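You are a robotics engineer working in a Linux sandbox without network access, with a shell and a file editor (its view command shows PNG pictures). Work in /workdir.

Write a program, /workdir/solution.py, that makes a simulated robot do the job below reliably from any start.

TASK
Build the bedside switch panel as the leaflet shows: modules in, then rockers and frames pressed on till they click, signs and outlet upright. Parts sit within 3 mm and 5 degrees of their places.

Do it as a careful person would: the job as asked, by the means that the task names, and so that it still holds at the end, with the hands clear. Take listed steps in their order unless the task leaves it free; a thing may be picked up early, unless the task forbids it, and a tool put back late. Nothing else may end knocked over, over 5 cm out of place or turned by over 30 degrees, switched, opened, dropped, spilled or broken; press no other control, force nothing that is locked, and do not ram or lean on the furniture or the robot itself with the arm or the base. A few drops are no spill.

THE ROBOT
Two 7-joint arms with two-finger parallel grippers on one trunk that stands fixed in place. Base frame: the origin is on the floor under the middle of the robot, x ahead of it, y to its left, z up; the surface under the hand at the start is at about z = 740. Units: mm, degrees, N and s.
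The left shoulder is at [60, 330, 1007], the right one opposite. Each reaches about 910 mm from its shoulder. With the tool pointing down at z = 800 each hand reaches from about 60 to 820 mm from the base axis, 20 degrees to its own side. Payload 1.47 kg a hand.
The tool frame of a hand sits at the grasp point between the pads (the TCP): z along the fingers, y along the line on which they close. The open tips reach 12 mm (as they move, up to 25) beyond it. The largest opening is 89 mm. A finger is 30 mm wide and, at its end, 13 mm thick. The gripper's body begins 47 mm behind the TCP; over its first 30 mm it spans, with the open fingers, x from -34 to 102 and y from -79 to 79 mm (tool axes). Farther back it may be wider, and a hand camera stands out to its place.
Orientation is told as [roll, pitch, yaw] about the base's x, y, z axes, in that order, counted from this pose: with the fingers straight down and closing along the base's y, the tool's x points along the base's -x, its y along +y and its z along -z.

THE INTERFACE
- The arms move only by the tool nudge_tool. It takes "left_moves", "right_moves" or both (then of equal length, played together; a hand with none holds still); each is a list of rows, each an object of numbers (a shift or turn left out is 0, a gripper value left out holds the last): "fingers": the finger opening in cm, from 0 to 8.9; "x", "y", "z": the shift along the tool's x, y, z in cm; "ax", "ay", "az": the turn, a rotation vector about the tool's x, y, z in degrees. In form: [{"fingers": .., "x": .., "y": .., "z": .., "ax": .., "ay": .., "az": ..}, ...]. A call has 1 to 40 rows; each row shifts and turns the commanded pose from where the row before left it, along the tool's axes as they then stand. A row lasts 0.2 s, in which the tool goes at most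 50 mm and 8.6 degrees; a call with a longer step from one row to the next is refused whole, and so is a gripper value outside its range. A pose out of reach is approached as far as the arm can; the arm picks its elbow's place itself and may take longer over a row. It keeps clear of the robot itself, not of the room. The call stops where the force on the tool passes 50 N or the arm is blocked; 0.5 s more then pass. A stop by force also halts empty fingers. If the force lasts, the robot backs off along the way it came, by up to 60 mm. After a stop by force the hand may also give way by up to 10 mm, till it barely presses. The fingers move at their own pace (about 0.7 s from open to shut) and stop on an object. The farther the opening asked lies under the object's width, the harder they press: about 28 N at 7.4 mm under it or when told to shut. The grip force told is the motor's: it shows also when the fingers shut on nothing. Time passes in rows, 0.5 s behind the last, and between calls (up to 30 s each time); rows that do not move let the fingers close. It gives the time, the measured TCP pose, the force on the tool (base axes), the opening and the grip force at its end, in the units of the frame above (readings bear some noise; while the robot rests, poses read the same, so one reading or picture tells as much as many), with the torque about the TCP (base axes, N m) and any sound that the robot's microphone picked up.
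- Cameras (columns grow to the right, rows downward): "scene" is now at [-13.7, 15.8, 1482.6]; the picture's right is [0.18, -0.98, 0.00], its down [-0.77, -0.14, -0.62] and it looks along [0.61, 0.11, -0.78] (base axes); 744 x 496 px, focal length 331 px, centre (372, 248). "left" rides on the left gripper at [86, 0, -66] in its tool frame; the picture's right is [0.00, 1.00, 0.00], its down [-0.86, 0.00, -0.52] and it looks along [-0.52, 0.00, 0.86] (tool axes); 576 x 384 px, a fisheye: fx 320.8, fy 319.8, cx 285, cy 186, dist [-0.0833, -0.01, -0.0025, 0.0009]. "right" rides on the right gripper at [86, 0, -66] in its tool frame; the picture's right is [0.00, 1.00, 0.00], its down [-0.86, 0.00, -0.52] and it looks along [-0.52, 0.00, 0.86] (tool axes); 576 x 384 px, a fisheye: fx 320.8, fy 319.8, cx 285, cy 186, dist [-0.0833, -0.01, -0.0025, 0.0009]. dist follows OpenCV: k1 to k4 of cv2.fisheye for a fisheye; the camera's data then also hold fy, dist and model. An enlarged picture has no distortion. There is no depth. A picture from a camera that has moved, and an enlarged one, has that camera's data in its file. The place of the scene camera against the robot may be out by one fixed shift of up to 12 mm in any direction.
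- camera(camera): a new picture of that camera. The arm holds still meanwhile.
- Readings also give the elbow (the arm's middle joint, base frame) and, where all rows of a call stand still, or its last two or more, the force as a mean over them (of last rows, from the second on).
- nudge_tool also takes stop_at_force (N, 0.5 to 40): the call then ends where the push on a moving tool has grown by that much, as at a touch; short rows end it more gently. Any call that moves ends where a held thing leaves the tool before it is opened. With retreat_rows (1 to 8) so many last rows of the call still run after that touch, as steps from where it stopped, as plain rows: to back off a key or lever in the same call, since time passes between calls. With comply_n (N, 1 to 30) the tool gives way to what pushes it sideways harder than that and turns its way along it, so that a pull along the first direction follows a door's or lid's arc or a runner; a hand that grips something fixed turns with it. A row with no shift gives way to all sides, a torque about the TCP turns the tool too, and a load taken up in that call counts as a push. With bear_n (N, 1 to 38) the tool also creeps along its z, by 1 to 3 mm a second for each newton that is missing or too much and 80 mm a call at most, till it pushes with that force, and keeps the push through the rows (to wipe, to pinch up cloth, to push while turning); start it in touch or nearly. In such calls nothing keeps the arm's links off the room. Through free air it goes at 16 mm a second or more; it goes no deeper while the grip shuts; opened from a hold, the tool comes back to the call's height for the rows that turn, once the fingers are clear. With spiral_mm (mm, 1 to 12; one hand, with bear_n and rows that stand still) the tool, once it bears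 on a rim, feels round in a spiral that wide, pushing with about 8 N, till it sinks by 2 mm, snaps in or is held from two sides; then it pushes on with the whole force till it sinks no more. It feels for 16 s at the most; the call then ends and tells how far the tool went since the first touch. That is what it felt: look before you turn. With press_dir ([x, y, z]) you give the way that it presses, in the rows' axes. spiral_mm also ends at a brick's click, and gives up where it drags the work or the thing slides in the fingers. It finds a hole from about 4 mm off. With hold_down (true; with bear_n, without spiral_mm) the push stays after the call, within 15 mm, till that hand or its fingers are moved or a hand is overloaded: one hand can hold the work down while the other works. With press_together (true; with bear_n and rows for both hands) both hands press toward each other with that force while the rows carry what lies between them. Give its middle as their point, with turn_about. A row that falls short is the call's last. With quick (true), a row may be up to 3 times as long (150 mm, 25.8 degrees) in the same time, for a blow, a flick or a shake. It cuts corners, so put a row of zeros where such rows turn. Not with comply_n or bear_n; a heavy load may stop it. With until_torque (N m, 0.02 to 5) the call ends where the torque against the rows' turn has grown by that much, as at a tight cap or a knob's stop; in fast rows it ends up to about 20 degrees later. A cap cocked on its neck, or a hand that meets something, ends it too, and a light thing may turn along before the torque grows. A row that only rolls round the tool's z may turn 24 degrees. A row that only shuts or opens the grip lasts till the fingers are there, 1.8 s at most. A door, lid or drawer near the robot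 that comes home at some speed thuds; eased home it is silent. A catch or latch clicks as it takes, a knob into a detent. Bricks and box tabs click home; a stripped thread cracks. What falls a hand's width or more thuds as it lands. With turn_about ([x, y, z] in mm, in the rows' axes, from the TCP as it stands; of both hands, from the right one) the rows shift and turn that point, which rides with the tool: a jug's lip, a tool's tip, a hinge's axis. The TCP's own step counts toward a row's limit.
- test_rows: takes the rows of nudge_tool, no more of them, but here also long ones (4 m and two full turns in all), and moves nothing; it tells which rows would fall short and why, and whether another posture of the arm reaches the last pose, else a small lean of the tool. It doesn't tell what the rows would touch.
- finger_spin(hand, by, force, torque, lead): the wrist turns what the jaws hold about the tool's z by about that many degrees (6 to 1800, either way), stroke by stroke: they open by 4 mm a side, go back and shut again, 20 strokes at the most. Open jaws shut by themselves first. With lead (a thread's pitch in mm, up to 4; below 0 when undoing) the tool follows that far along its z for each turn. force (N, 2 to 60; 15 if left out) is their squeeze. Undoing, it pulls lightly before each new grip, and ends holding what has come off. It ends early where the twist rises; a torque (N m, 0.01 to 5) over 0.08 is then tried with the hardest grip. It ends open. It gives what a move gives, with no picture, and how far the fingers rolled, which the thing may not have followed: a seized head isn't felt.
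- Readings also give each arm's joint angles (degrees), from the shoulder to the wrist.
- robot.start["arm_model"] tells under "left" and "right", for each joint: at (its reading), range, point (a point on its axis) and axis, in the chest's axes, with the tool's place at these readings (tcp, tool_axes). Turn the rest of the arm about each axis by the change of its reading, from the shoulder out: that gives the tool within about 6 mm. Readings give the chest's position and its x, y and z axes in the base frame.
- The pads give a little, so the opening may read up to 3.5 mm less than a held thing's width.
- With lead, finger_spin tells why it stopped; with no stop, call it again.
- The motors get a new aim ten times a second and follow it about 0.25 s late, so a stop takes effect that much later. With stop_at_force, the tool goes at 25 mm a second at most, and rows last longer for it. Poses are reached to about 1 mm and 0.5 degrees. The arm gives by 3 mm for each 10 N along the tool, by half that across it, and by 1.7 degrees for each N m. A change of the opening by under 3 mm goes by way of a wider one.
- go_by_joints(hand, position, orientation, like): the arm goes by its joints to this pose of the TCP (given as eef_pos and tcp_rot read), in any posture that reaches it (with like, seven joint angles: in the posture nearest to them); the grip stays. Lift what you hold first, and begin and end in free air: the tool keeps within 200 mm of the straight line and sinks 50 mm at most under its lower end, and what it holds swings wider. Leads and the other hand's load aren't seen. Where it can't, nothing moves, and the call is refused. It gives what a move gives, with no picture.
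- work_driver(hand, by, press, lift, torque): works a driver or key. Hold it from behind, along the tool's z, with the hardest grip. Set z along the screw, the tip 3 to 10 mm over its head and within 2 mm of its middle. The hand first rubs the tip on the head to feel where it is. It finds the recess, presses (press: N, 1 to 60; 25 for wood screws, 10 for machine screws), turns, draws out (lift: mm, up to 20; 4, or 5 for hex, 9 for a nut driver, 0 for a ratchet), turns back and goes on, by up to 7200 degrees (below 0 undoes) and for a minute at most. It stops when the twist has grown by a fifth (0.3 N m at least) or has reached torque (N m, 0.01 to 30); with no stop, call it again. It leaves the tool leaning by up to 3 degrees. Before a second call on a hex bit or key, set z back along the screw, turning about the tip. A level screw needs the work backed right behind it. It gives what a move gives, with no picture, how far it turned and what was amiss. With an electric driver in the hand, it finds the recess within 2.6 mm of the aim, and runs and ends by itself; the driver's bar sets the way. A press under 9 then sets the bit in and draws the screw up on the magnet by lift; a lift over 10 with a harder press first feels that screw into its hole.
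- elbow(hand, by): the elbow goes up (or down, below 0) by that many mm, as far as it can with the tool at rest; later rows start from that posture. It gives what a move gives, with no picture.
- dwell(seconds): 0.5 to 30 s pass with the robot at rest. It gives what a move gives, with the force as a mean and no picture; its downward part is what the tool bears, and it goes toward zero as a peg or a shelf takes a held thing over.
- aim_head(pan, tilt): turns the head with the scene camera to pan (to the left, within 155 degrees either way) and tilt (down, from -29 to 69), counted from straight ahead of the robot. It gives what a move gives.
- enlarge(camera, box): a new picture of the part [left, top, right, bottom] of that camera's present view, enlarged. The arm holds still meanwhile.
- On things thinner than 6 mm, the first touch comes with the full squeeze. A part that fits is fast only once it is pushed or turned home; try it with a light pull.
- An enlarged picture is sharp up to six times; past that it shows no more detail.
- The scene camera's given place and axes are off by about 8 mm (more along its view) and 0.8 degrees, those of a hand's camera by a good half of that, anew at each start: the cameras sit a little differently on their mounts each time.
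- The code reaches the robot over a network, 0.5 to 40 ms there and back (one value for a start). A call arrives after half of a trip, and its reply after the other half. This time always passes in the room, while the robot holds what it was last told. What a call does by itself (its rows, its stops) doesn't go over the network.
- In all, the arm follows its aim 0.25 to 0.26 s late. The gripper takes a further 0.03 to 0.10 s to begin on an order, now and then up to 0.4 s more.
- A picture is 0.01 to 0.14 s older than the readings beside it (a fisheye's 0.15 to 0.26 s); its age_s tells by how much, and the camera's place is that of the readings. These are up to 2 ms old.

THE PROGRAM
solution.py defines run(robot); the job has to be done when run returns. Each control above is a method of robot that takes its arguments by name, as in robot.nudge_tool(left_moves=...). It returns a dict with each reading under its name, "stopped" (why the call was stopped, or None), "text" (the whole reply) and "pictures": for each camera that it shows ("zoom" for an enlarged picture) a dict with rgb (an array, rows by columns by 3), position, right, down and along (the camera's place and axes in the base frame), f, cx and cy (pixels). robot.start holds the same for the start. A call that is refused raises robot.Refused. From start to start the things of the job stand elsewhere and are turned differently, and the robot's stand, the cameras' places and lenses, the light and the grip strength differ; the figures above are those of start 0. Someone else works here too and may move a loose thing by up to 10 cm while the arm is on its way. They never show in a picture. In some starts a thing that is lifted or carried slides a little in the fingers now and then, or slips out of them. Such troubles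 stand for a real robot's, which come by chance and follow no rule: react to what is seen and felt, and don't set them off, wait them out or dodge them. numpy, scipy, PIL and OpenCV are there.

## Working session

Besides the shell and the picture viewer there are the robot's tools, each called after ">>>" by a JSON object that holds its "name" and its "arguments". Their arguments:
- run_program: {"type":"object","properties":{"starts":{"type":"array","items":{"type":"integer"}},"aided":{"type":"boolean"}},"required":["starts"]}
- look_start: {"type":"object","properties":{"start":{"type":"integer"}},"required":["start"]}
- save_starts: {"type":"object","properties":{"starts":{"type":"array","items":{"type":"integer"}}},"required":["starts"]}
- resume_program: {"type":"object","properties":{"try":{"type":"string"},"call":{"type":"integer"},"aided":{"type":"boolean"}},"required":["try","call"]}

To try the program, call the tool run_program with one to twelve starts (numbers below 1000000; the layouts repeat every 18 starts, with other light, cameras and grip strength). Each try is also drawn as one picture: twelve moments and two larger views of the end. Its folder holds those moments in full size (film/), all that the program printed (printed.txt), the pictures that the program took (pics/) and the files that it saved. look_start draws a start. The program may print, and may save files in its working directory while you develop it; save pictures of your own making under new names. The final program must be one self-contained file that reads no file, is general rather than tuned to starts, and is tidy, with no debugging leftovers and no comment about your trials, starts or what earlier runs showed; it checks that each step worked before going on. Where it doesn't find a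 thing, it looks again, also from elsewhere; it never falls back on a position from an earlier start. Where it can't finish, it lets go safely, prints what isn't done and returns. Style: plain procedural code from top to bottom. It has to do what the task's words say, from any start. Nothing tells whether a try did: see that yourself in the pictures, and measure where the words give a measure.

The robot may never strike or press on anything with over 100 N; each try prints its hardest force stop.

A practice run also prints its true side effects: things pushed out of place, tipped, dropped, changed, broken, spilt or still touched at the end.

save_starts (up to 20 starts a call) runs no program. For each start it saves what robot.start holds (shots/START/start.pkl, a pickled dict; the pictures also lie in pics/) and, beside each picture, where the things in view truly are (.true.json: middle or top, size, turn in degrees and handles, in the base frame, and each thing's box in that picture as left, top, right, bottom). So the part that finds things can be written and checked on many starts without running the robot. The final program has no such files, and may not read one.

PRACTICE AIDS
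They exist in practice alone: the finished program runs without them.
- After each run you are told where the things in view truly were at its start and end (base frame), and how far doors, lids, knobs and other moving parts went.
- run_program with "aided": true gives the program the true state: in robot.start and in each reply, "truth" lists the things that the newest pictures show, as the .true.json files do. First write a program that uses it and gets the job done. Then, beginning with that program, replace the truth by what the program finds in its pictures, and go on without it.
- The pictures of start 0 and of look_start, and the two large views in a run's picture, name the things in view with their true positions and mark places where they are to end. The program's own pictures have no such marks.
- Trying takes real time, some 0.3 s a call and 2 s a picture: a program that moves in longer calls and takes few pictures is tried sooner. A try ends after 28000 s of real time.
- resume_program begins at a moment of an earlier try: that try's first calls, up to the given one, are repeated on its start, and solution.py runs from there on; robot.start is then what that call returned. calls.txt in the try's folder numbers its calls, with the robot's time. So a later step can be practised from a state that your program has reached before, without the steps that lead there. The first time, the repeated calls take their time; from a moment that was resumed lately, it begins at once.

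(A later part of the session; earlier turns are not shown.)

```bash
cd /workdir; cat src/01*.py src/02*.py src/03*.py
```

```text
"""Builds the bedside switch panel: modules in, then rockers, then frames pressed on.

The head camera finds the panel and the parts. The hand cameras, calibrated on the panel, measure
each part before it is gripped, in the fingers over its place, and again once it is in. A part
that leans, lies, is hemmed in or is out of one hand's reach is first put down on a free spot.

Units are mm, degrees, N and s; a pose is a 4 x 4 matrix. The axes of the panel and of each part
are: x to the right, y toward the upper edge, z out of the face.
"""
import itertools
import math
from types import SimpleNamespace as Record

import cv2
import numpy as np
from numpy.lib.stride_tricks import sliding_window_view
from scipy.optimize import least_squares
from scipy.spatial import ConvexHull
from scipy.spatial.transform import Rotation


# ---------------------------------------------------------------- geometry

X, Y, Z = np.eye(3)
CORNERS = np.array(list(itertools.product((0, 1), repeat=3)))


def turn(vector):
    return cv2.Rodrigues(np.radians(np.asarray(vector, float)))[0]


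def turn_vector(axes):
    return Rotation.from_matrix(axes[:3, :3]).as_rotvec(degrees=True)


def pose(place=(0, 0, 0), axes=np.eye(3)):
    result = np.eye(4)
    result[:3, :3], result[:3, 3] = axes[:3, :3], place
    return result


def inverse(at):
    return pose(-at[:3, :3].T @ at[:3, 3], at[:3, :3].T)


def moved(at, points):
    return points @ at[:3, :3].T + at[:3, 3]


def shifted(at, by):
    return pose(at[:3, 3] + by, at)


def length(vectors):
    return np.linalg.norm(vectors, axis=-1)


def wrapped(angle):
    return (angle + 180) % 360 - 180


def bearing(vector):
    return math.degrees(math.atan2(vector[1], vector[0]))


def angle_between(first, second):
    return math.degrees(math.atan2(length(np.cross(first, second)), np.dot(first, second)))


def alike(first, second, distance, angle):
    return length((first - second)[:3, 3]) < distance and length(turn_vector(inverse(first) @ second)) < angle


def turn_between(first, second):
    """The shortest turn, as a vector, that takes one direction to another."""
    axis = np.cross(first, second) + 1e-9
    return axis / length(axis) * angle_between(first, second)


def distinct(poses, count, distance, angle):
    """The first so many poses that are not like an earlier one."""
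    chosen = []
    for at in poses:
        if len(chosen) < count and not any(alike(at, other, distance, angle) for other in chosen):
            chosen.append(at)
    return chosen


def block(width, depth, low, high, x=0.0, y=0.0):
    """A box along the axes, as its lowest and highest corner."""
    return np.array([[x - width / 2, y - depth / 2, low], [x + width / 2, y + depth / 2, high]])


def corners(blocks):
    return np.reshape(blocks, (-1, 2, 3))[:, CORNERS, [0, 1, 2]].reshape(-1, 3)


def edges(*blocks):
    """The edges of boxes or flat rectangles, each as its two ends."""
    pairs = [(a, b) for a in range(8) for b in range(a) if a ^ b in (1, 2, 4)]
    found = np.unique(np.concatenate([corners(one)[pairs] for one in blocks]), axis=0)
    return found[length(found[:, 0] - found[:, 1]) > 0]


def hidden(points, eyes, blocks):
    """For each eye, which of the points lie behind one of the blocks."""
    points = np.ascontiguousarray(points.T[:, None], np.float32)
    paces = 1 / (np.ascontiguousarray(np.reshape(eyes, (-1, 3)).T[..., None], np.float32) - points + 1e-6)
    result = np.zeros(paces.shape[1:], bool)
    for low, high in np.asarray(blocks, np.float32)[..., None, None]:
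        first, second = (low + 0.02 - points) * paces, (high - 0.02 - points) * paces
        enter, leave = np.minimum(first, second).max(0), np.maximum(first, second).min(0)
        result |= (enter < leave) & (leave > 0) & (enter < 1)
    return result if np.ndim(eyes) > 1 else result[0]


# ---------------------------------------------------------------- the things and the leaflet's plan

TABLE_TOP, MAT_TOP, PANEL_TOP = 740.0, 750.0, 778.0
BAYS = (-133.5, -44.5, 44.5, 133.5)


def shape(painted, lines, spacing=4.0):
    """A thing to look for: sample points along its lines and on the faces of its painted blocks."""
    points, ways, shares = [], [], []
    for start, end in lines:
        size = length(end - start)
        count = max(1, round(size / spacing))
        points += [start + (end - start) * (k + 0.5) / count for k in range(count)]
        ways += [(end - start) / size] * count
        shares += [size / count] * count
    spots, facings, paints = [], [], []
    for paint, (low, high) in painted:
        for axis, side in itertools.product(range(3), (0, 1)) if paint else ():
            size = np.where(np.arange(3) == axis, 1, high - low)
            counts = np.ceil(size / (1.6 * spacing)).astype(int)
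            if size.min() >= 1:
                grid = low + (np.indices(counts).reshape(3, -1).T + 0.5) / counts * size
                grid[:, axis] = (low, high)[side][axis]
                spots += list(grid)
                facings += [np.eye(3)[axis] * size.prod() / len(grid)] * len(grid)
                paints += [PAINTS.index(paint)] * len(grid)
    blocks = np.array([one for _, one in painted]).reshape(-1, 2, 3)
    return Record(blocks=blocks, corners=corners(blocks), points=np.array(points), ways=np.array(ways),
                  shares=np.array(shares), spots=np.reshape(spots, (-1, 3)),
                  facings=np.reshape(facings, (-1, 3)), paints=np.array(paints, int))


def part_shape(family, painted, lines, hull, grip, bars=()):
    """A part also has a hull; handles, which are blocks of it with an axis along which fingers can close on them;
    and rests, which are the directions in it that point up as it lies on level ground."""
    result = shape(painted, lines)
    result.family, result.hull, result.handles = family, np.array(hull), [(grip, 1), (grip, 0), *bars]
    result.middle = np.array([0, 0, result.hull[:, 1, 2].max() / 2])
    result.rests = -np.unique(ConvexHull(corners(hull)).equations[:, :3].round(2), axis=0)
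    return result


def switch_module(width):
    body, flange, toggle = block(width - 2.6, 41.4, 0, 22.1), block(width, 48.5, 22.1, 29.7), block(8, 13.6, 29.7, 34)
    return part_shape("module", [("grey", body), ("grey", flange), ("cream", toggle)],
                      edges(body, flange, toggle), [body, flange, toggle], flange)


def outlet_module():
    body, face = block(56.7, 41.4, 0, 22.3), block(59.9, 50, 22.3, 36)
    slots = [block(2.5, 8.5, 36, 36, 0, -2)] + [block(4.5, 7, 36, 36, x, 13) for x in (-7.5, 7.5)]
    slants = [[[side * 6 + gap, -10, 36], [side * 10 + gap, -17.5, 36]] for side in (-1, 1) for gap in (-1.3, 1.3)]
    holes = [("dark", one + [[0, 0, 0], [0, 0, 0.1]]) for one in slots]
    return part_shape("outlet", [("grey", body), ("white", face)] + holes,
                      np.concatenate([edges(body, face, *slots), slants]), [body, face], face)


def rocker(width, colour):
    plate, sign, dash = block(width, 50, 0, 8), block(width, 38, 7.8, 8, 0, 6), block(width / 2, 3, 7.8, 8, 0, -19.1)
    border = [[[-width / 2, -13, 8], [width / 2, -13, 8]]]
    prints = edges(block(width / 2, 3, 8, 8, 0, -19.1), block(9, 15, 0, 0))
    return part_shape("rocker", [("white", block(width, 50, 0, 7.9)), (colour, sign), ("dark", dash)],
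                      np.concatenate([edges(plate), border, prints]), [plate], plate)


def cover_frame():
    bars = [block(85.8, 17.15, 0, 12, 0, y) for y in (-34.325, 34.325)]
    bars += [block(12.2, 51.5, 0, 12, x) for x in (-36.8, 36.8)]
    outside = block(85.8, 85.8, 0, 12)
    return part_shape("frame", [("white", bar) for bar in bars], edges(outside, block(61.4, 51.5, 0, 12)), bars, outside,
                      zip(bars, (1, 1, 0, 0)))


PAINTS = ("grey", "cream", "white", "dark", "red", "green", "blue", "orange", "yellow", "purple")
SHAPES = {
    "wide module": switch_module(29.05), "narrow module": switch_module(19.05), "outlet": outlet_module(),
    "red rocker": rocker(29.5, "red"), "green rocker": rocker(29.5, "green"), "blue rocker": rocker(29.5, "blue"),
    "orange rocker": rocker(29.5, "orange"), "yellow rocker": rocker(19.5, "yellow"),
    "purple rocker": rocker(19.5, "purple"), "frame": cover_frame()}

PANEL_BODY = block(398.7, 119.2, -28, 0)
PANEL_WALLS = np.array([block(398.7, 119.2, -28, -22)] + [block(398.7, 37, -28, 0, 0, y) for y in (-41.1, 41.1)]
                       + [block(29, 119.2, -28, 0, x) for x in (-184, -89, 0, 89, 184)])
RAILS = [block(72, 15.3, 0, 0, x, y) for x in BAYS for y in (-30.25, 30.25)]
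LABEL = block(90, 11, 0, 0, 0, -51.8)
PANEL = shape([(None, PANEL_BODY)], edges(*RAILS, LABEL, block(398.7, 119.2, 0, 0)))
MAT_BODY = block(778, 315.6, -10, 0)
TABLE_AREA = block(1000, 540, -10, -10, -60, 68)
MAT = shape([], edges(block(778, 315.6, 0, 0), block(768, 305.6, 0, 0)), 10)
LEAFLET_BODY, LEAFLET_LEAN = block(423, 302, -6, 0, 0, 151), 60
LEAFLET = shape([], edges(block(423, 302, 0, 0, 0, 151)), 8)
LEAFLET_FOOT = shape([], np.array([[[-211.5, 0, 0], [211.5, 0, 0]]] + [[[x, 0, 0], [x, 120, 0]] for x in (-211.5, 211.5)]))


def seat_for(kind, x, offset=0.0):
    """A part's place in the panel, the height from which it is guided, and how far off its middle it is
    gripped, so that the fingers pass the neighbour that is already in."""
    depth, rim = {"module": (-22, 0), "outlet": (-22, 0), "rocker": (8, 12), "frame": (0, 16)}[SHAPES[kind].family]
    return Record(kind=kind, at=pose((x, 0, depth)), guided=rim - depth, offset=offset)


WIDE_PLACES = [(bay + x, offset) for bay in BAYS[:2] for x, offset in ((-15.2, 0), (15.2, 4.5))]
NARROW_PLACES = [(BAYS[2], 0), (BAYS[2] - 20.3, -9), (BAYS[2] + 20.3, 9)]
LEAFLET_STEPS = [
    [seat_for("wide module", *place) for place in WIDE_PLACES],
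    [seat_for("outlet", BAYS[3])] + [seat_for("narrow module", *place) for place in NARROW_PLACES],
    [seat_for(colour + " rocker", *place) for colour, place in zip(("red", "green", "blue", "orange"), WIDE_PLACES)],
    [seat_for(colour + " rocker", *place) for colour, place in zip(("yellow", "yellow", "purple"), NARROW_PLACES)],
    [seat_for("frame", bay) for bay in BAYS]]


# ---------------------------------------------------------------- pictures

DOWNWARD = np.diag([1.0, -1.0, -1.0])
MAP_SCALE = 1.5


def logarithm(rgb):
    return np.log(rgb.astype(np.float32) + 20)


def view_of(picture):
    """A picture with its pinhole camera. It is kept as logarithms, so that shade only adds a constant.

    Screens are blocks that hide part of it; backdrops are known things on which something may lie."""
    u, _, v = np.linalg.svd(np.array([picture["right"], picture["down"], picture["along"]]).T)
    return Record(image=logarithm(picture["rgb"]), eye=pose(picture["position"], u @ v), f=picture["f"],
                  centre=np.array([picture["cx"], picture["cy"]]) - 0.5, screens=[], backdrops=[], white=np.zeros(3))


def project(view, points):
    local = (points - view.eye[:3, 3]) @ view.eye[:3, :3]
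    return local[..., :2] / np.maximum(local[..., 2:], 1e-3) * view.f + view.centre


def rays(view, pixels):
    local = np.concatenate([(pixels - view.centre) / view.f, np.ones_like(pixels[..., :1])], -1)
    return local @ view.eye[:3, :3].T


def on_level(view, pixels, level):
    ways = rays(view, np.asarray(pixels, float))
    return view.eye[:3, 3] + ways * (level - view.eye[2, 3]) / ways[..., 2:]


def lens(view):
    return np.array([[view.f, 0, view.centre[0]], [0, view.f, view.centre[1]], [0, 0, 1]])


def redrawn(view, axes, f, centre, size):
    """The view as another camera at the same place would see it; not a number where it shows nothing."""
    result = Record(**{**vars(view), "eye": pose(view.eye[:3, 3], axes), "f": f, "centre": np.asarray(centre, float)})
    warp = lens(result) @ axes.T @ view.eye[:3, :3] @ np.linalg.inv(lens(view))
    result.image = cv2.warpPerspective(view.image, warp, tuple(int(n) for n in size), borderValue=(np.nan,) * 3)
    return result


def from_above(view, middle, reach, scale=MAP_SCALE):
    """The view redrawn so that the level plane through the middle shows true to scale."""
    offset = (middle - view.eye[:3, 3]) @ DOWNWARD
    half = np.ceil(np.broadcast_to(reach, 2) * scale)
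    fineness = view.f / length(offset) / scale
    if fineness > 1.5:
        view = Record(**{**vars(view), "image": cv2.GaussianBlur(view.image, (0, 0), 0.35 * fineness)})
    return redrawn(view, DOWNWARD, scale * offset[2], half - scale * offset[:2], 2 * half + 1)


def stitched(whole, tiles):
    """One sharp view from enlarged tiles, each brought to the exposure of the whole picture."""
    f = tiles[0].f
    centres = np.array([tile.centre * f / tile.f for tile in tiles])
    centre = centres.max(0)
    size = centre - centres.min(0) + tiles[0].image.shape[1::-1]
    result = redrawn(whole, whole.eye[:3, :3], f, centre, size)
    for tile in tiles:
        image = redrawn(tile, whole.eye[:3, :3], f, centre, size).image
        own, wanted = (np.exp(one[::4, ::4, 1]) - 20 for one in (image, result.image))
        lit = (own > 40) & (own < 245) & (wanted > 0)
        gain = float(np.median(wanted[lit] / own[lit])) if lit.any() else 1.0
        np.copyto(result.image, logarithm((np.exp(image) - 20) * gain), where=np.isfinite(image))
    return result


def sample(image, pixels):
    pixels = pixels.astype(np.float32)
    return cv2.remap(image, pixels[..., 0], pixels[..., 1], cv2.INTER_LINEAR, borderValue=(np.nan,) * 3)


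def in_sight(view, thing, at, points):
    """Which of a thing's points neither the thing itself nor a screen or a backdrop hides."""
    eye = view.eye[:3, 3]
    clear = ~hidden(points, moved(inverse(at), eye), thing.blocks)
    for place, blocks in view.screens + [(place, one.blocks) for place, one in view.backdrops]:
        clear &= ~hidden(moved(inverse(place) @ at, points), moved(inverse(place), eye), blocks)
    return clear


def match_edges(view, thing, at, radius):
    """Pairs a thing's edge points with the picture's nearest edges, at most a radius (mm) away.

    Gives the points, the normals of the planes through the camera and those edges, and weights."""
    clear = in_sight(view, thing, at, thing.points)
    points, ways, shares = thing.points[clear], thing.ways[clear], thing.shares[clear]
    if len(points) == 0:
        return points, points, shares
    pixels = project(view, moved(at, points))
    along = project(view, moved(at, points + ways)) - pixels
    scales = view.f / length(moved(at, points) - view.eye[:3, 3])
    along /= length(along)[:, None] + 1e-9
    across = along[:, ::-1] * [1, -1]
    spans = np.maximum(radius * scales, 2.0)
    steps = np.arange(-math.ceil(min(spans.max(), 40)) - 3, math.ceil(min(spans.max(), 40)) + 3.1, 0.5)
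    lines = pixels[:, None] + steps[:, None] * across[:, None]
    strides = (along * np.maximum(0.4 * scales, 0.8)[:, None])[:, None]
    profiles = np.mean([sample(view.image, lines + k * strides) for k in (-2, -1, 0, 1, 2)], axis=0)
    slope = np.gradient(np.exp(-0.5 * (np.arange(-5, 6) / 1.6) ** 2) / 4)[None]
    strengths = np.nan_to_num(length(cv2.filter2D(profiles, -1, slope))) * 2
    peaks = (strengths > np.roll(strengths, 1, 1)) & (strengths >= np.roll(strengths, -1, 1))
    peaks &= (np.abs(steps) <= spans[:, None]) & (strengths > 0.012)
    merits = peaks * np.sqrt(np.minimum(strengths, 0.25)) * np.exp(-(steps / spans[:, None]) ** 2)
    best, rows = merits.argmax(1), np.arange(len(points))
    before, peak, after = (strengths[rows, best + k] for k in (-1, 0, 1))
    offsets = steps[best] + 0.25 * (before - after) / np.minimum(before - 2 * peak + after, -1e-9)
    found = merits[rows, best] > 0
    spots = (pixels + offsets[:, None] * across)[found]
    normals = np.cross(rays(view, spots), rays(view, spots + along[found]))
    return points[found], normals / length(normals)[:, None], (shares * np.minimum(peak / 0.06, 1))[found]


def fit(thing, guess, views, radii, spread, anchor=np.eye(4), level=None):
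    """Moves a thing from a guessed pose till its edges lie on those of the views.

    The spread tells how far it may shift and turn along the axes of the anchor, a pose in the thing's
    frame. A level (height, spread) tells where its lowest corner rests."""
    base, state = guess @ anchor, np.zeros(6)
    spread = np.asarray(spread, float)
    at = guess
    for radius in radii:
        matches = [(view.eye[:3, 3], view.f, *match_edges(view, thing, at, radius)) for view in views]
        for _ in range(3):
            pivot = moved(at, anchor[:3, 3])
            rows, misses = [np.diag(1 / spread)], [state / spread]
            for eye, f, points, normals, weights in matches:
                places = moved(at, points)
                miss = ((places - eye) * normals).sum(1)
                noise = np.maximum(radius / 3, 0.6 * length(places - eye) / f)
                weights = np.sqrt(weights / 8 / (1 + (miss / noise) ** 2) ** 2) / noise
                rows.append(levers(base, places - pivot, normals) * weights[:, None])
                misses.append(miss * weights)
            if level:
                places = moved(at, thing.corners)
                lowest = places[places[:, 2] < places[:, 2].min() + 1.5].mean(0)
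                rows.append(levers(base, (lowest - pivot)[None], Z[None]) / level[1])
                misses.append([(places[:, 2].min() - level[0]) / level[1]])
            state -= np.linalg.lstsq(np.concatenate(rows), np.concatenate(misses), rcond=None)[0]
            at = base @ pose(state[:3], turn(state[3:])) @ inverse(anchor)
    return at


def levers(axes, arms, normals):
    """How fast points leave their planes as a thing shifts along the axes and turns about them."""
    return np.hstack([normals @ axes[:3, :3], np.radians(np.cross(arms, normals) @ axes[:3, :3])])


def agreement(view, thing, at, within):
    """The share of a thing's edges in sight that the picture shows at their place."""
    points, normals, weights = match_edges(view, thing, at, 1.5 * within)
    close = np.abs(((moved(at, points) - view.eye[:3, 3]) * normals).sum(1)) < within
    shown = np.isfinite(sample(view.image, project(view, moved(at, thing.points))[None])[0, :, 0])
    return weights[close].sum() / max(thing.shares[shown & in_sight(view, thing, at, thing.points)].sum(), 40)
```

```bash
cd /workdir; cat src/04*.py
```

```text
# ---------------------------------------------------------------- finding things in pictures

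EDGE_WAYS = 8
COLOURS = {"red": (5, 1.0), "orange": (36, 1.2), "yellow": (54, 1.4), "green": (132, 0.68), "blue": (208, 0.95),
           "purple": (276, 0.6)}


def ramp(values, zero, one):
    return np.clip((values - zero) / (one - zero), 0, 1)


def paint_maps(view, close=False):
    """For each paint, how much each pixel looks like it, from 0 to 1.

    From close by the edges tell enough, and the paints are judged mildly, for the hand's shade and for glare."""
    image = np.nan_to_num(view.image - view.white.astype(np.float32))
    red, green, blue = np.moveaxis(cv2.GaussianBlur(image, (0, 0), 0.8), 2, 0)
    warmth, tint = red - blue, green - (red + blue) / 2
    hue, depth = np.degrees(np.arctan2(1.732 * (green - blue), 2 * red - green - blue)), np.hypot(0.866 * warmth, tint)
    above_ground = green - cv2.blur(green, (31, 31))
    plain = ramp(np.abs(tint), 0.11, 0.05)
    maps = {"grey": plain * ramp(warmth, -0.14, -0.07) * ramp(warmth, 0.12, 0.05),
            "white": plain * ramp(np.abs(warmth), 0.17, 0.08) * ramp(above_ground, -0.5, 0),
            "cream": ramp(above_ground, 0.05, 0.2) * ramp(depth, 0.35, 0.2), "dark": ramp(above_ground, -0.1, -0.4)}
    if close:
        maps["grey"] = maps["white"] = ramp(np.abs(tint), 0.16, 0.08) * ramp(warmth, -0.35, -0.2) * ramp(warmth, 0.5, 0.3)
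    glare = 0.8 * ramp(np.nan_to_num(view.image).min(2), 5.35, 5.5)
    for paint, (own_hue, own_depth) in COLOURS.items():
        tolerance = ((24, 9) if close else (14, 7)) if own_hue < 60 else (35, 20)
        enough = ramp(depth, 0.08, 0.25) if close else ramp(depth / own_depth, 0.35, 0.6)
        maps[paint] = np.maximum(enough * ramp(np.abs(wrapped(hue - own_hue)), *tolerance), glare * close)
    return maps


def evidence(view, close=False):
    """Layers that tell for each pixel how much it speaks for an edge of each way, and for each paint."""
    image = cv2.GaussianBlur(view.image, (0, 0), 0.6)
    known = cv2.erode(np.isfinite(image[..., 0]).astype(np.uint8), np.ones((3, 3)))
    for place, blocks in view.screens:
        known[silhouette(view, place, np.asarray(blocks) + [[-0.7], [0.7]])] = 0
    dx, dy = (np.nan_to_num(cv2.Sobel(image, -1, k, 1 - k)) / 8 for k in (1, 0))
    crests = cv2.Canny(*(np.int16(d * 4000) for d in (dx, dy)), 20, 40, L2gradient=True) > 0
    xx, yy, xy = (dx * dx).sum(2), (dy * dy).sum(2), (dx * dy).sum(2)
    way = np.arctan2(2 * xy, xx - yy) / (2 * np.pi) * EDGE_WAYS + EDGE_WAYS / 2
    strength = crests * ramp(np.sqrt(xx + yy), 0.008, 0.05)
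    rulings = cv2.HoughLinesP(cv2.dilate(np.uint8(strength > 0.8), np.ones((3, 3))), 1, np.pi / 720, 120,
                              minLineLength=105 * MAP_SCALE, maxLineGap=2)
    explained = list(rulings.reshape(-1, 2, 2)) if close and rulings is not None else []
    behind, plainness = np.zeros((0, 3)), np.zeros(0)
    for place, thing in view.backdrops:
        shown = in_sight(view, thing, place, thing.points)
        behind = moved(place, thing.points[shown])
        plainness = np.nan_to_num(sample(cv2.dilate(strength, np.ones((3, 3))), project(view, behind)[None])[0])
        ends = project(view, behind[:, None] + (thing.ways[shown] @ place[:3, :3].T)[:, None] * [[-2], [2]])
        explained += list(np.round(ends.clip(-1e4, 1e4)).astype(np.int32))
    strength = np.where(cv2.polylines(np.zeros_like(known), explained, False, 1, 3), np.minimum(strength, 0.35), strength)
    lines = [strength * ramp(np.abs((way - k + EDGE_WAYS / 2) % EDGE_WAYS - EDGE_WAYS / 2), 1.4, 0.7)
             for k in range(EDGE_WAYS)]
    clutter = np.minimum(cv2.GaussianBlur(strength, (0, 0), 1.0) * 2.5, 1)
    maps = paint_maps(view, close)
    paints = [2 * maps[paint] - 1 - clutter * (paint in ("grey", "white")) for paint in PAINTS]
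    sharp, soft = ([np.minimum(cv2.GaussianBlur(line, (0, 0), blur) * 2.6 * blur, 1) - 0.4 for line in lines]
                   for blur in (1.1, 2.2))
    sharp, soft = (np.array(layers + paints, np.float32) * known for layers in (sharp, soft))
    return Record(view=view, sharp=sharp, soft=np.ascontiguousarray(soft[:, ::2, ::2]), known=known,
                  behind=behind, plainness=plainness)


def silhouette(view, at, blocks):
    mask = np.zeros(view.image.shape[:2], np.uint8)
    for one in blocks:
        outline = np.clip(project(view, moved(at, corners(one))), -1e4, 1e4)
        cv2.fillConvexPoly(mask, cv2.convexHull(np.round(outline * 8).astype(np.int32)), 1, shift=3)
    return mask > 0


def probes(view, thing, poses):
    """For each pose: the pixel, the evidence layer and the weight of each of a thing's sample points."""
    axes, places = poses[:, :3, :3], poses[:, None, :3, 3]
    eyes = (view.eye[:3, 3] - places) @ axes
    points = np.concatenate([thing.points, thing.spots])
    pixels = project(view, points @ axes.transpose(0, 2, 1) + places)
    along = project(view, (thing.points + thing.ways) @ axes.transpose(0, 2, 1) + places) - pixels[:, :len(thing.points)]
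    ways = np.round(np.arctan2(along[..., 1], along[..., 0]) / np.pi * EDGE_WAYS).astype(int) % EDGE_WAYS
    layers = np.hstack([ways, np.tile(thing.paints + EDGE_WAYS, (len(poses), 1))])
    sights = eyes / length(eyes)[..., None]
    weights = np.hstack([thing.shares * np.sqrt(1 - (sights[:, 0] @ thing.ways.T) ** 2),
                         0.06 * np.abs(sights[:, 0] @ thing.facings.T)])
    return pixels, layers, weights * ~hidden(points, eyes[:, 0], thing.blocks)


def worth(maps, thing, at):
    """How much the picture speaks for a thing at a pose, and which share that is of the most it could.

    Edges of the backdrop that show where the thing would cover them speak against it."""
    (pixels,), (layers,), (weights,) = probes(maps.view, thing, at[None])
    columns, rows = np.clip(np.round(pixels).astype(int), 0, np.array(maps.known.shape[::-1]) - 1).T
    back = inverse(at)
    covered = hidden(moved(back, maps.behind), moved(back, maps.view.eye[:3, 3]), thing.hull + [[1.5], [-1.5]])
    total = weights @ maps.sharp[layers, rows, columns] - max(4 * (maps.plainness - 0.35) @ covered, 0)
    most = weights * np.where(layers < EDGE_WAYS, 0.6, 1)
    return total, total / max(most @ maps.known[rows, columns], 0.4 * most.sum())


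def sweep(maps, thing, poses, reach):
    """Slides each pose about within reach and gives them at their best places, the best first."""
    steps = round(reach * MAP_SCALE / 2)
    windows = sliding_window_view(maps.soft, (2 * steps + 1,) * 2, (1, 2))
    results = []
    for at, pixels, layers, weights in zip(poses, *probes(maps.view, thing, np.array(poses))):
        columns, rows = np.round(pixels / 2).astype(int).T - steps
        use = (weights > 0) & (rows >= 0) & (columns >= 0) & (rows < windows.shape[1]) & (columns < windows.shape[2])
        totals = np.tensordot(weights[use].astype(np.float32), windows[layers[use], rows[use], columns[use]], 1)
        row, column = np.unravel_index(totals.argmax(), totals.shape)
        results.append((totals.max(), shifted(at, np.array([column - steps, steps - row, 0]) * 2 / MAP_SCALE)))
    return sorted(results, key=lambda result: -result[0])


def levelled(at, height):
    return pose((at[0, 3], at[1, 3], height), turn(Z * bearing(at[:3, 0])))


def rough_panel(view):
    """Where the panel is in a view: a red plate but for its bays and its label."""
    scale = 0.25
    above = from_above(view, np.array([520, 60, PANEL_TOP]), (520, 720), 4 * scale)
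    redness = ramp(np.nan_to_num(above.image[..., 0] - above.image[..., 1]), 0.25, 0.5)
    redness = cv2.resize(redness, None, fx=0.25, fy=0.25, interpolation=cv2.INTER_AREA)
    layers = [(PANEL_BODY, 1), (LABEL, -3)] + [(block(60, 76, 0, 0, x), -1.2) for x in BAYS]
    best = []
    for yaw in range(0, 360, 4):
        pattern = np.zeros((111, 111), np.float32)
        for one, value in layers:
            outline = (corners(one) @ turn(Z * yaw).T @ DOWNWARD)[:, :2] * scale + 55
            cv2.fillConvexPoly(pattern, cv2.convexHull(np.round(outline * 8).astype(np.int32)), value, shift=3)
        _, score, _, spot = cv2.minMaxLoc(cv2.matchTemplate(redness, pattern, cv2.TM_CCORR))
        best.append((score, yaw, spot))
    score, yaw, spot = max(best)
    return pose(on_level(above, (np.array(spot) + 55.375) * 4, PANEL_TOP), turn(Z * yaw)), score


def find_leaflet(view, mat):
    """The leaflet leans back behind the mat. Gives its pose and how well its outline agrees."""
    guess = mat @ pose((0, 240, -8))
    maps = evidence(from_above(view, guess[:3, 3], (330, 400)))
    poses = [guess @ pose(axes=turn(Z * yaw) @ turn(X * LEAFLET_LEAN)) for yaw in range(-20, 21)]
    found = []
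    for _, at in sweep(maps, LEAFLET_FOOT, poses, 100)[:5]:
        for _ in range(2):
            at = fit(LEAFLET, at, [view], (12, 8, 5, 3, 2), (12, 12, 1, 0.5, 0.2, 2), pose(axes=turn(X * -LEAFLET_LEAN)))
        found.append((agreement(view, LEAFLET, at, 2.5), at))
    return max(found, key=lambda one: one[0])[::-1]


def inside(at, body, points, margin=0.0):
    """Which points lie over a level block that is grown by a margin."""
    local = moved(inverse(at), points)[..., :2]
    return ((local > body[0, :2] - margin) & (local < body[1, :2] + margin)).all(-1)


def ground(job, points, margin=0.0):
    return np.select([inside(job.panel, PANEL_BODY, points, margin), inside(job.mat, MAT_BODY, points, margin)],
                     [PANEL_TOP, MAT_TOP], TABLE_TOP)


def lowest(thing, at):
    return moved(at, thing.corners)[:, 2].min()


def lean(thing, at):
    """How far a thing is from resting on level ground by itself."""
    return min(angle_between(at[2, :3], up) for up in thing.rests)


def usual_tips(thing, fallen):
    """The ways in which a part mostly rests: upright, leaning, on a side and, after a fall, on an end or its face."""
    leans = [Y * angle for angle in (-38, -19, 19, 38)] + [X * angle for angle in (-17, 17)]
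    if thing.family == "frame":
        return [Z * 0, X * 10, X * -10, Y * 10, Y * -10]
    if thing.family == "rocker":
        return [Z * 0, Y * 180, Y * 90, Y * -90] + leans + [X * 90, X * -90, X * 45, X * -45] * fallen
    others = [Y * 87, Y * -87, X * 80, X * -80, Y * 165, Y * -165, Y * 50, Y * -50, X * 45, X * -45]
    if thing.family == "outlet":
        return [Z * 0] + leans[1:3] + leans[4:] + others * fallen
    return [Z * 0, Y * 87, Y * 72] + leans[1:3] + leans[4:] + others[2::2] * fallen


def all_tips(thing):
    """Tips at even steps that bring every side of a part up, but for those that look the same."""
    heights = np.linspace(1, -1, 100)
    around = np.arange(100) * 2.39996
    ups = np.c_[np.c_[np.cos(around), np.sin(around)] * np.sqrt(1 - heights ** 2)[:, None], heights]
    ups = ups[{"module": ups[:, 1] >= 0, "frame": ups[:, 2] > 0.6}.get(thing.family, slice(None))]
    return [turn_between(up, Z) for up in np.concatenate([ups, thing.rests[thing.rests[:, 2] > 0.6 - 2 * (thing.family != "frame")]])]


def attitudes(thing, tips):
    return [turn(Z * yaw) @ turn(tip) for tip in tips
            for yaw in range(0, 180 if thing.family == "frame" or thing.family == "module" and length(tip) < 20 else 360,
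                             6 if thing.family == "frame" else 10)]


def likely_poses(maps, thing, spot, reach, fallen, count):
    """The best few poses of a part within reach of a spot. One that fell is tried in every attitude where it may be."""
    def swept(middle, tips, reach):
        return sweep(maps, thing, [pose(middle - axes @ thing.middle, axes) for axes in attitudes(thing, tips)], reach)

    ranked = swept(spot, usual_tips(thing, fallen), reach)
    result = distinct([at for _, at in ranked[:60]], count, 30, 18)
    if fallen:
        for place in distinct([pose(moved(at, thing.middle)) for _, at in ranked], 1 + reach // 30, 25, 360):
            result += distinct([at for _, at in swept(place[:3, 3], all_tips(thing), 16)[:60]], count, 10, 14)
    return result


def lowered(view, thing, at, level):
    """A pose slid along the line of sight till the thing's lowest corner is at a level."""
    sight = moved(at, thing.middle) - view.eye[:3, 3]
    return shifted(at, sight * (level - lowest(thing, at)) / sight[2])


def built(job):
    return [(job.panel, PANEL_WALLS)] + seated(job)


def perches(job, view, thing, at):
    """The levels at which a part that is seen in a pose may rest: on the ground about it, or on the backdrop."""
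    levels = list(np.unique(ground(job, moved(at, thing.middle) + 35 * (2 * CORNERS - 1))))
    if view.backdrops:
        heights = PANEL_TOP + np.arange(30.5, -22, -2)
        meets = gaps(np.array([lowered(view, thing, at, height) for height in heights]), thing.hull, built(job)) < -2
        levels += [heights[meets.argmax()] + 3] if meets.any() else []
    return levels


def strangeness(job, view, thing, at, level):
    """A toll on poses in which a part would float, lean on nothing or reach into what it rests on."""
    points = moved(at, np.concatenate([thing.points, thing.corners]))
    middle = moved(at, thing.middle)
    sunk = (np.minimum(ground(job, points, -3), MAT_TOP) - points[:, 2]).max()
    gap = gaps(at[None], thing.hull, built(job))[0]
    floats = ground(job, middle, 4) < level and (gap > 3 or not view.backdrops)
    free = np.ptp(ground(job, points, 6)) == 0 and level == MAT_TOP
    leaning = ramp(lean(thing, at), 4, 8) * (0.25 if free else 0.04)
    return min(0.04 * max(sunk - 2.5, 0) + 0.15 * max(-gap - 3, 0) + 0.3 * floats + leaning, 0.8)


def bedded(view, thing, at, level, flat):
    """A close fit, made good by what is known: the part rests on the ground, perhaps flat."""
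    start, tip = (levelled(at, at[2, 3]), 0.1) if flat else (at, 10)
    anchor = pose(thing.middle, start[:3, :3].T)
    return fit(thing, lowered(view, thing, start, level), [view], (3, 2, 1.2, 0.8), (8, 8, 8, tip, tip, 10), anchor, (level, 0.3))


def locate(job, kinds, view, spot, reach, guesses=(), fallen=False):
    """The part of one of these kinds that best explains the view about a spot."""
    def judged(kind, at, level):
        total, quality = worth(maps, SHAPES[kind], at)
        toll = strangeness(job, view, SHAPES[kind], at, level)
        return Record(kind=kind, at=at, level=level, worth=total - abs(total) * toll, quality=quality * min(1.3 - toll, 1),
                      agreement=agreement(view, SHAPES[kind], at, 0.8))

    def fitted(kind, start, level):
        thing = SHAPES[kind]
        tip = 10 if close or np.abs(start[2, :3]).max() < 0.996 or level == TABLE_TOP else 2
        return judged(kind, fit(thing, lowered(view, thing, start, level), [view], radii, (8, 8, 8, tip, tip, 10),
                                pose(thing.middle, start[:3, :3].T), (level, depth)), level)

    close = length(spot - view.eye[:3, 3]) < 270
    maps = evidence(from_above(view, spot, reach + 95), close)
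    radii, depth = ((4, 3, 2, 1.2, 0.8), 4.0 if view.backdrops else 2.0) if close else ((3, 2, 1.5), 0.3)
    fits = [fitted(kind, start, level) for kind in kinds
            for start in [*guesses, *likely_poses(maps, SHAPES[kind], spot, reach, fallen, 5 + 2 * close)]
            for level in perches(job, view, SHAPES[kind], start)]
    best = max(fits, key=lambda found: found.worth)
    if close and best.agreement < 0.9:
        middle = moved(best.at, SHAPES[best.kind].middle)
        fits += [fitted(best.kind, pose(middle, turn(way * 9)) @ pose(-middle) @ best.at, best.level)
                 for way in (Z * 0, X, -X, Y, -Y, X + Y, X - Y, Y - X, -X - Y)]
        best = max(fits, key=lambda found: found.worth)
    thing, tilt = SHAPES[best.kind], angle_between(best.at[:3, 2], Z)
    level = min((TABLE_TOP, MAT_TOP, PANEL_TOP), key=lambda one: abs(one - lowest(thing, best.at)))
    if close and best.agreement > 0.6 and abs(lowest(thing, best.at) - level) < 4:
        for flat in (True, False) if tilt < 16 else (False,):
            other = judged(best.kind, bedded(view, thing, best.at, level, flat), level)
            if other.agreement > best.agreement - 0.08 and (other.worth > 0.93 * best.worth or tilt < 6 or not flat):
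                best.at = other.at
                break
    return best


def blobs(mask, core, ring=None):
    """How well a round patch about each pixel is filled, less how well a ring around it is (radii in mm)."""
    distance = np.hypot(*np.mgrid[-60:61:2, -60:61:2])
    kernel = np.zeros_like(distance)
    for radii, sign in ((core, 1), (ring, -1)):
        if radii:
            patch = (distance >= radii[0]) & (distance <= radii[1])
            kernel += sign * patch / patch.sum()
    return cv2.filter2D(mask, -1, kernel)


def strike_off(kinds, kind):
    """Takes a kind off a list, or else another of its family, since the part may have been mistaken."""
    like = [one for one in kinds if SHAPES[one].family == SHAPES[kind].family]
    if like:
        kinds.remove(kind if kind in like else like[0])


def survey(job, view, missing, fallen=False):
    """Looks for parts of the missing kinds on the table; the view's screens cover all that is known.

    Gives the parts that it found, and those that it is in doubt about."""
    middle = job.mat[:3, 3] + Z * 10
    above = from_above(view, middle, (330, 590))
    maps = paint_maps(above)
    bright = ramp(np.nan_to_num(above.image[..., 1] - view.white[1], nan=-1), 0.06, 0.17)
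    maps["white"] *= bright
    maps["grey"] *= (1 - bright) * ramp(np.nan_to_num(above.image[..., 1] - view.white[1], nan=-2), -1, -0.6)
    crests = cv2.Canny(np.uint8(np.nan_to_num(above.image - 3).clip(0, 2.55) * 100), 20, 50)
    busy = ramp(cv2.blur(crests / np.float32(255), (67, 67)) * MAP_SCALE, 0.03, 0.06)
    small = redrawn(above, DOWNWARD, above.f / 3, (above.centre - 1) / 3, np.array(bright.shape[::-1]) // 3)
    maps = {paint: cv2.resize(one * busy, small.image.shape[1::-1], interpolation=cv2.INTER_AREA) for paint, one in maps.items()}
    rounds = [(["frame"], "white", (33, 43), (0, 22)), (["outlet"], "white", (0, 24), (48, 56))]
    rounds += [([paint + " rocker"], paint, (0, 10), (32, 40)) for paint in COLOURS]
    rounds += [(["wide module", "narrow module"], "grey", (0, 14), (40, 48))]
    rounds += [([paint + " rocker" for paint in COLOURS], "white", (0, 9), (32, 40))]
    missing, found, doubts = list(missing), [], []
    free = silhouette(small, job.mat, [TABLE_AREA + Z * 10]) & ~silhouette(small, job.leaflet, [LEAFLET_BODY])
    for kinds, paint, core, ring in rounds:
        tried = np.zeros(free.shape, np.uint8)
        failures = 0
        while failures < 5 and set(kinds) & set(missing):
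            for place, blocks in view.screens:
                free &= ~silhouette(small, place, blocks)
            promise = blobs(maps[paint] * free, core, ring) * free * (tried == 0)
            _, top, _, pixel = cv2.minMaxLoc(promise)
            if top < 0.08:
                break
            spot = on_level(small, pixel, middle[2])
            part = locate(job, [kind for kind in kinds if kind in missing or "module" in kind], view, spot, 20, (), fallen)
            cv2.circle(tried, pixel, 12, 1, -1)
            TRACE.append((kinds, spot, top, part))  # DEBUG
            phantom = any(kind == part.kind and alike(at, part.at, 20, 360) for kind, at in job.phantoms)
            enough = 0.27 if part.agreement > 0.78 else 0.34 if face_up(part) else 0.42
            if phantom or part.quality < enough:
                doubts += [] if phantom else [part]
                failures += 1
                continue
            strike_off(missing, part.kind)
            found.append(part)
            view.screens.append((part.at, SHAPES[part.kind].hull))
    return found, doubts


TRACE = []  # DEBUG
```

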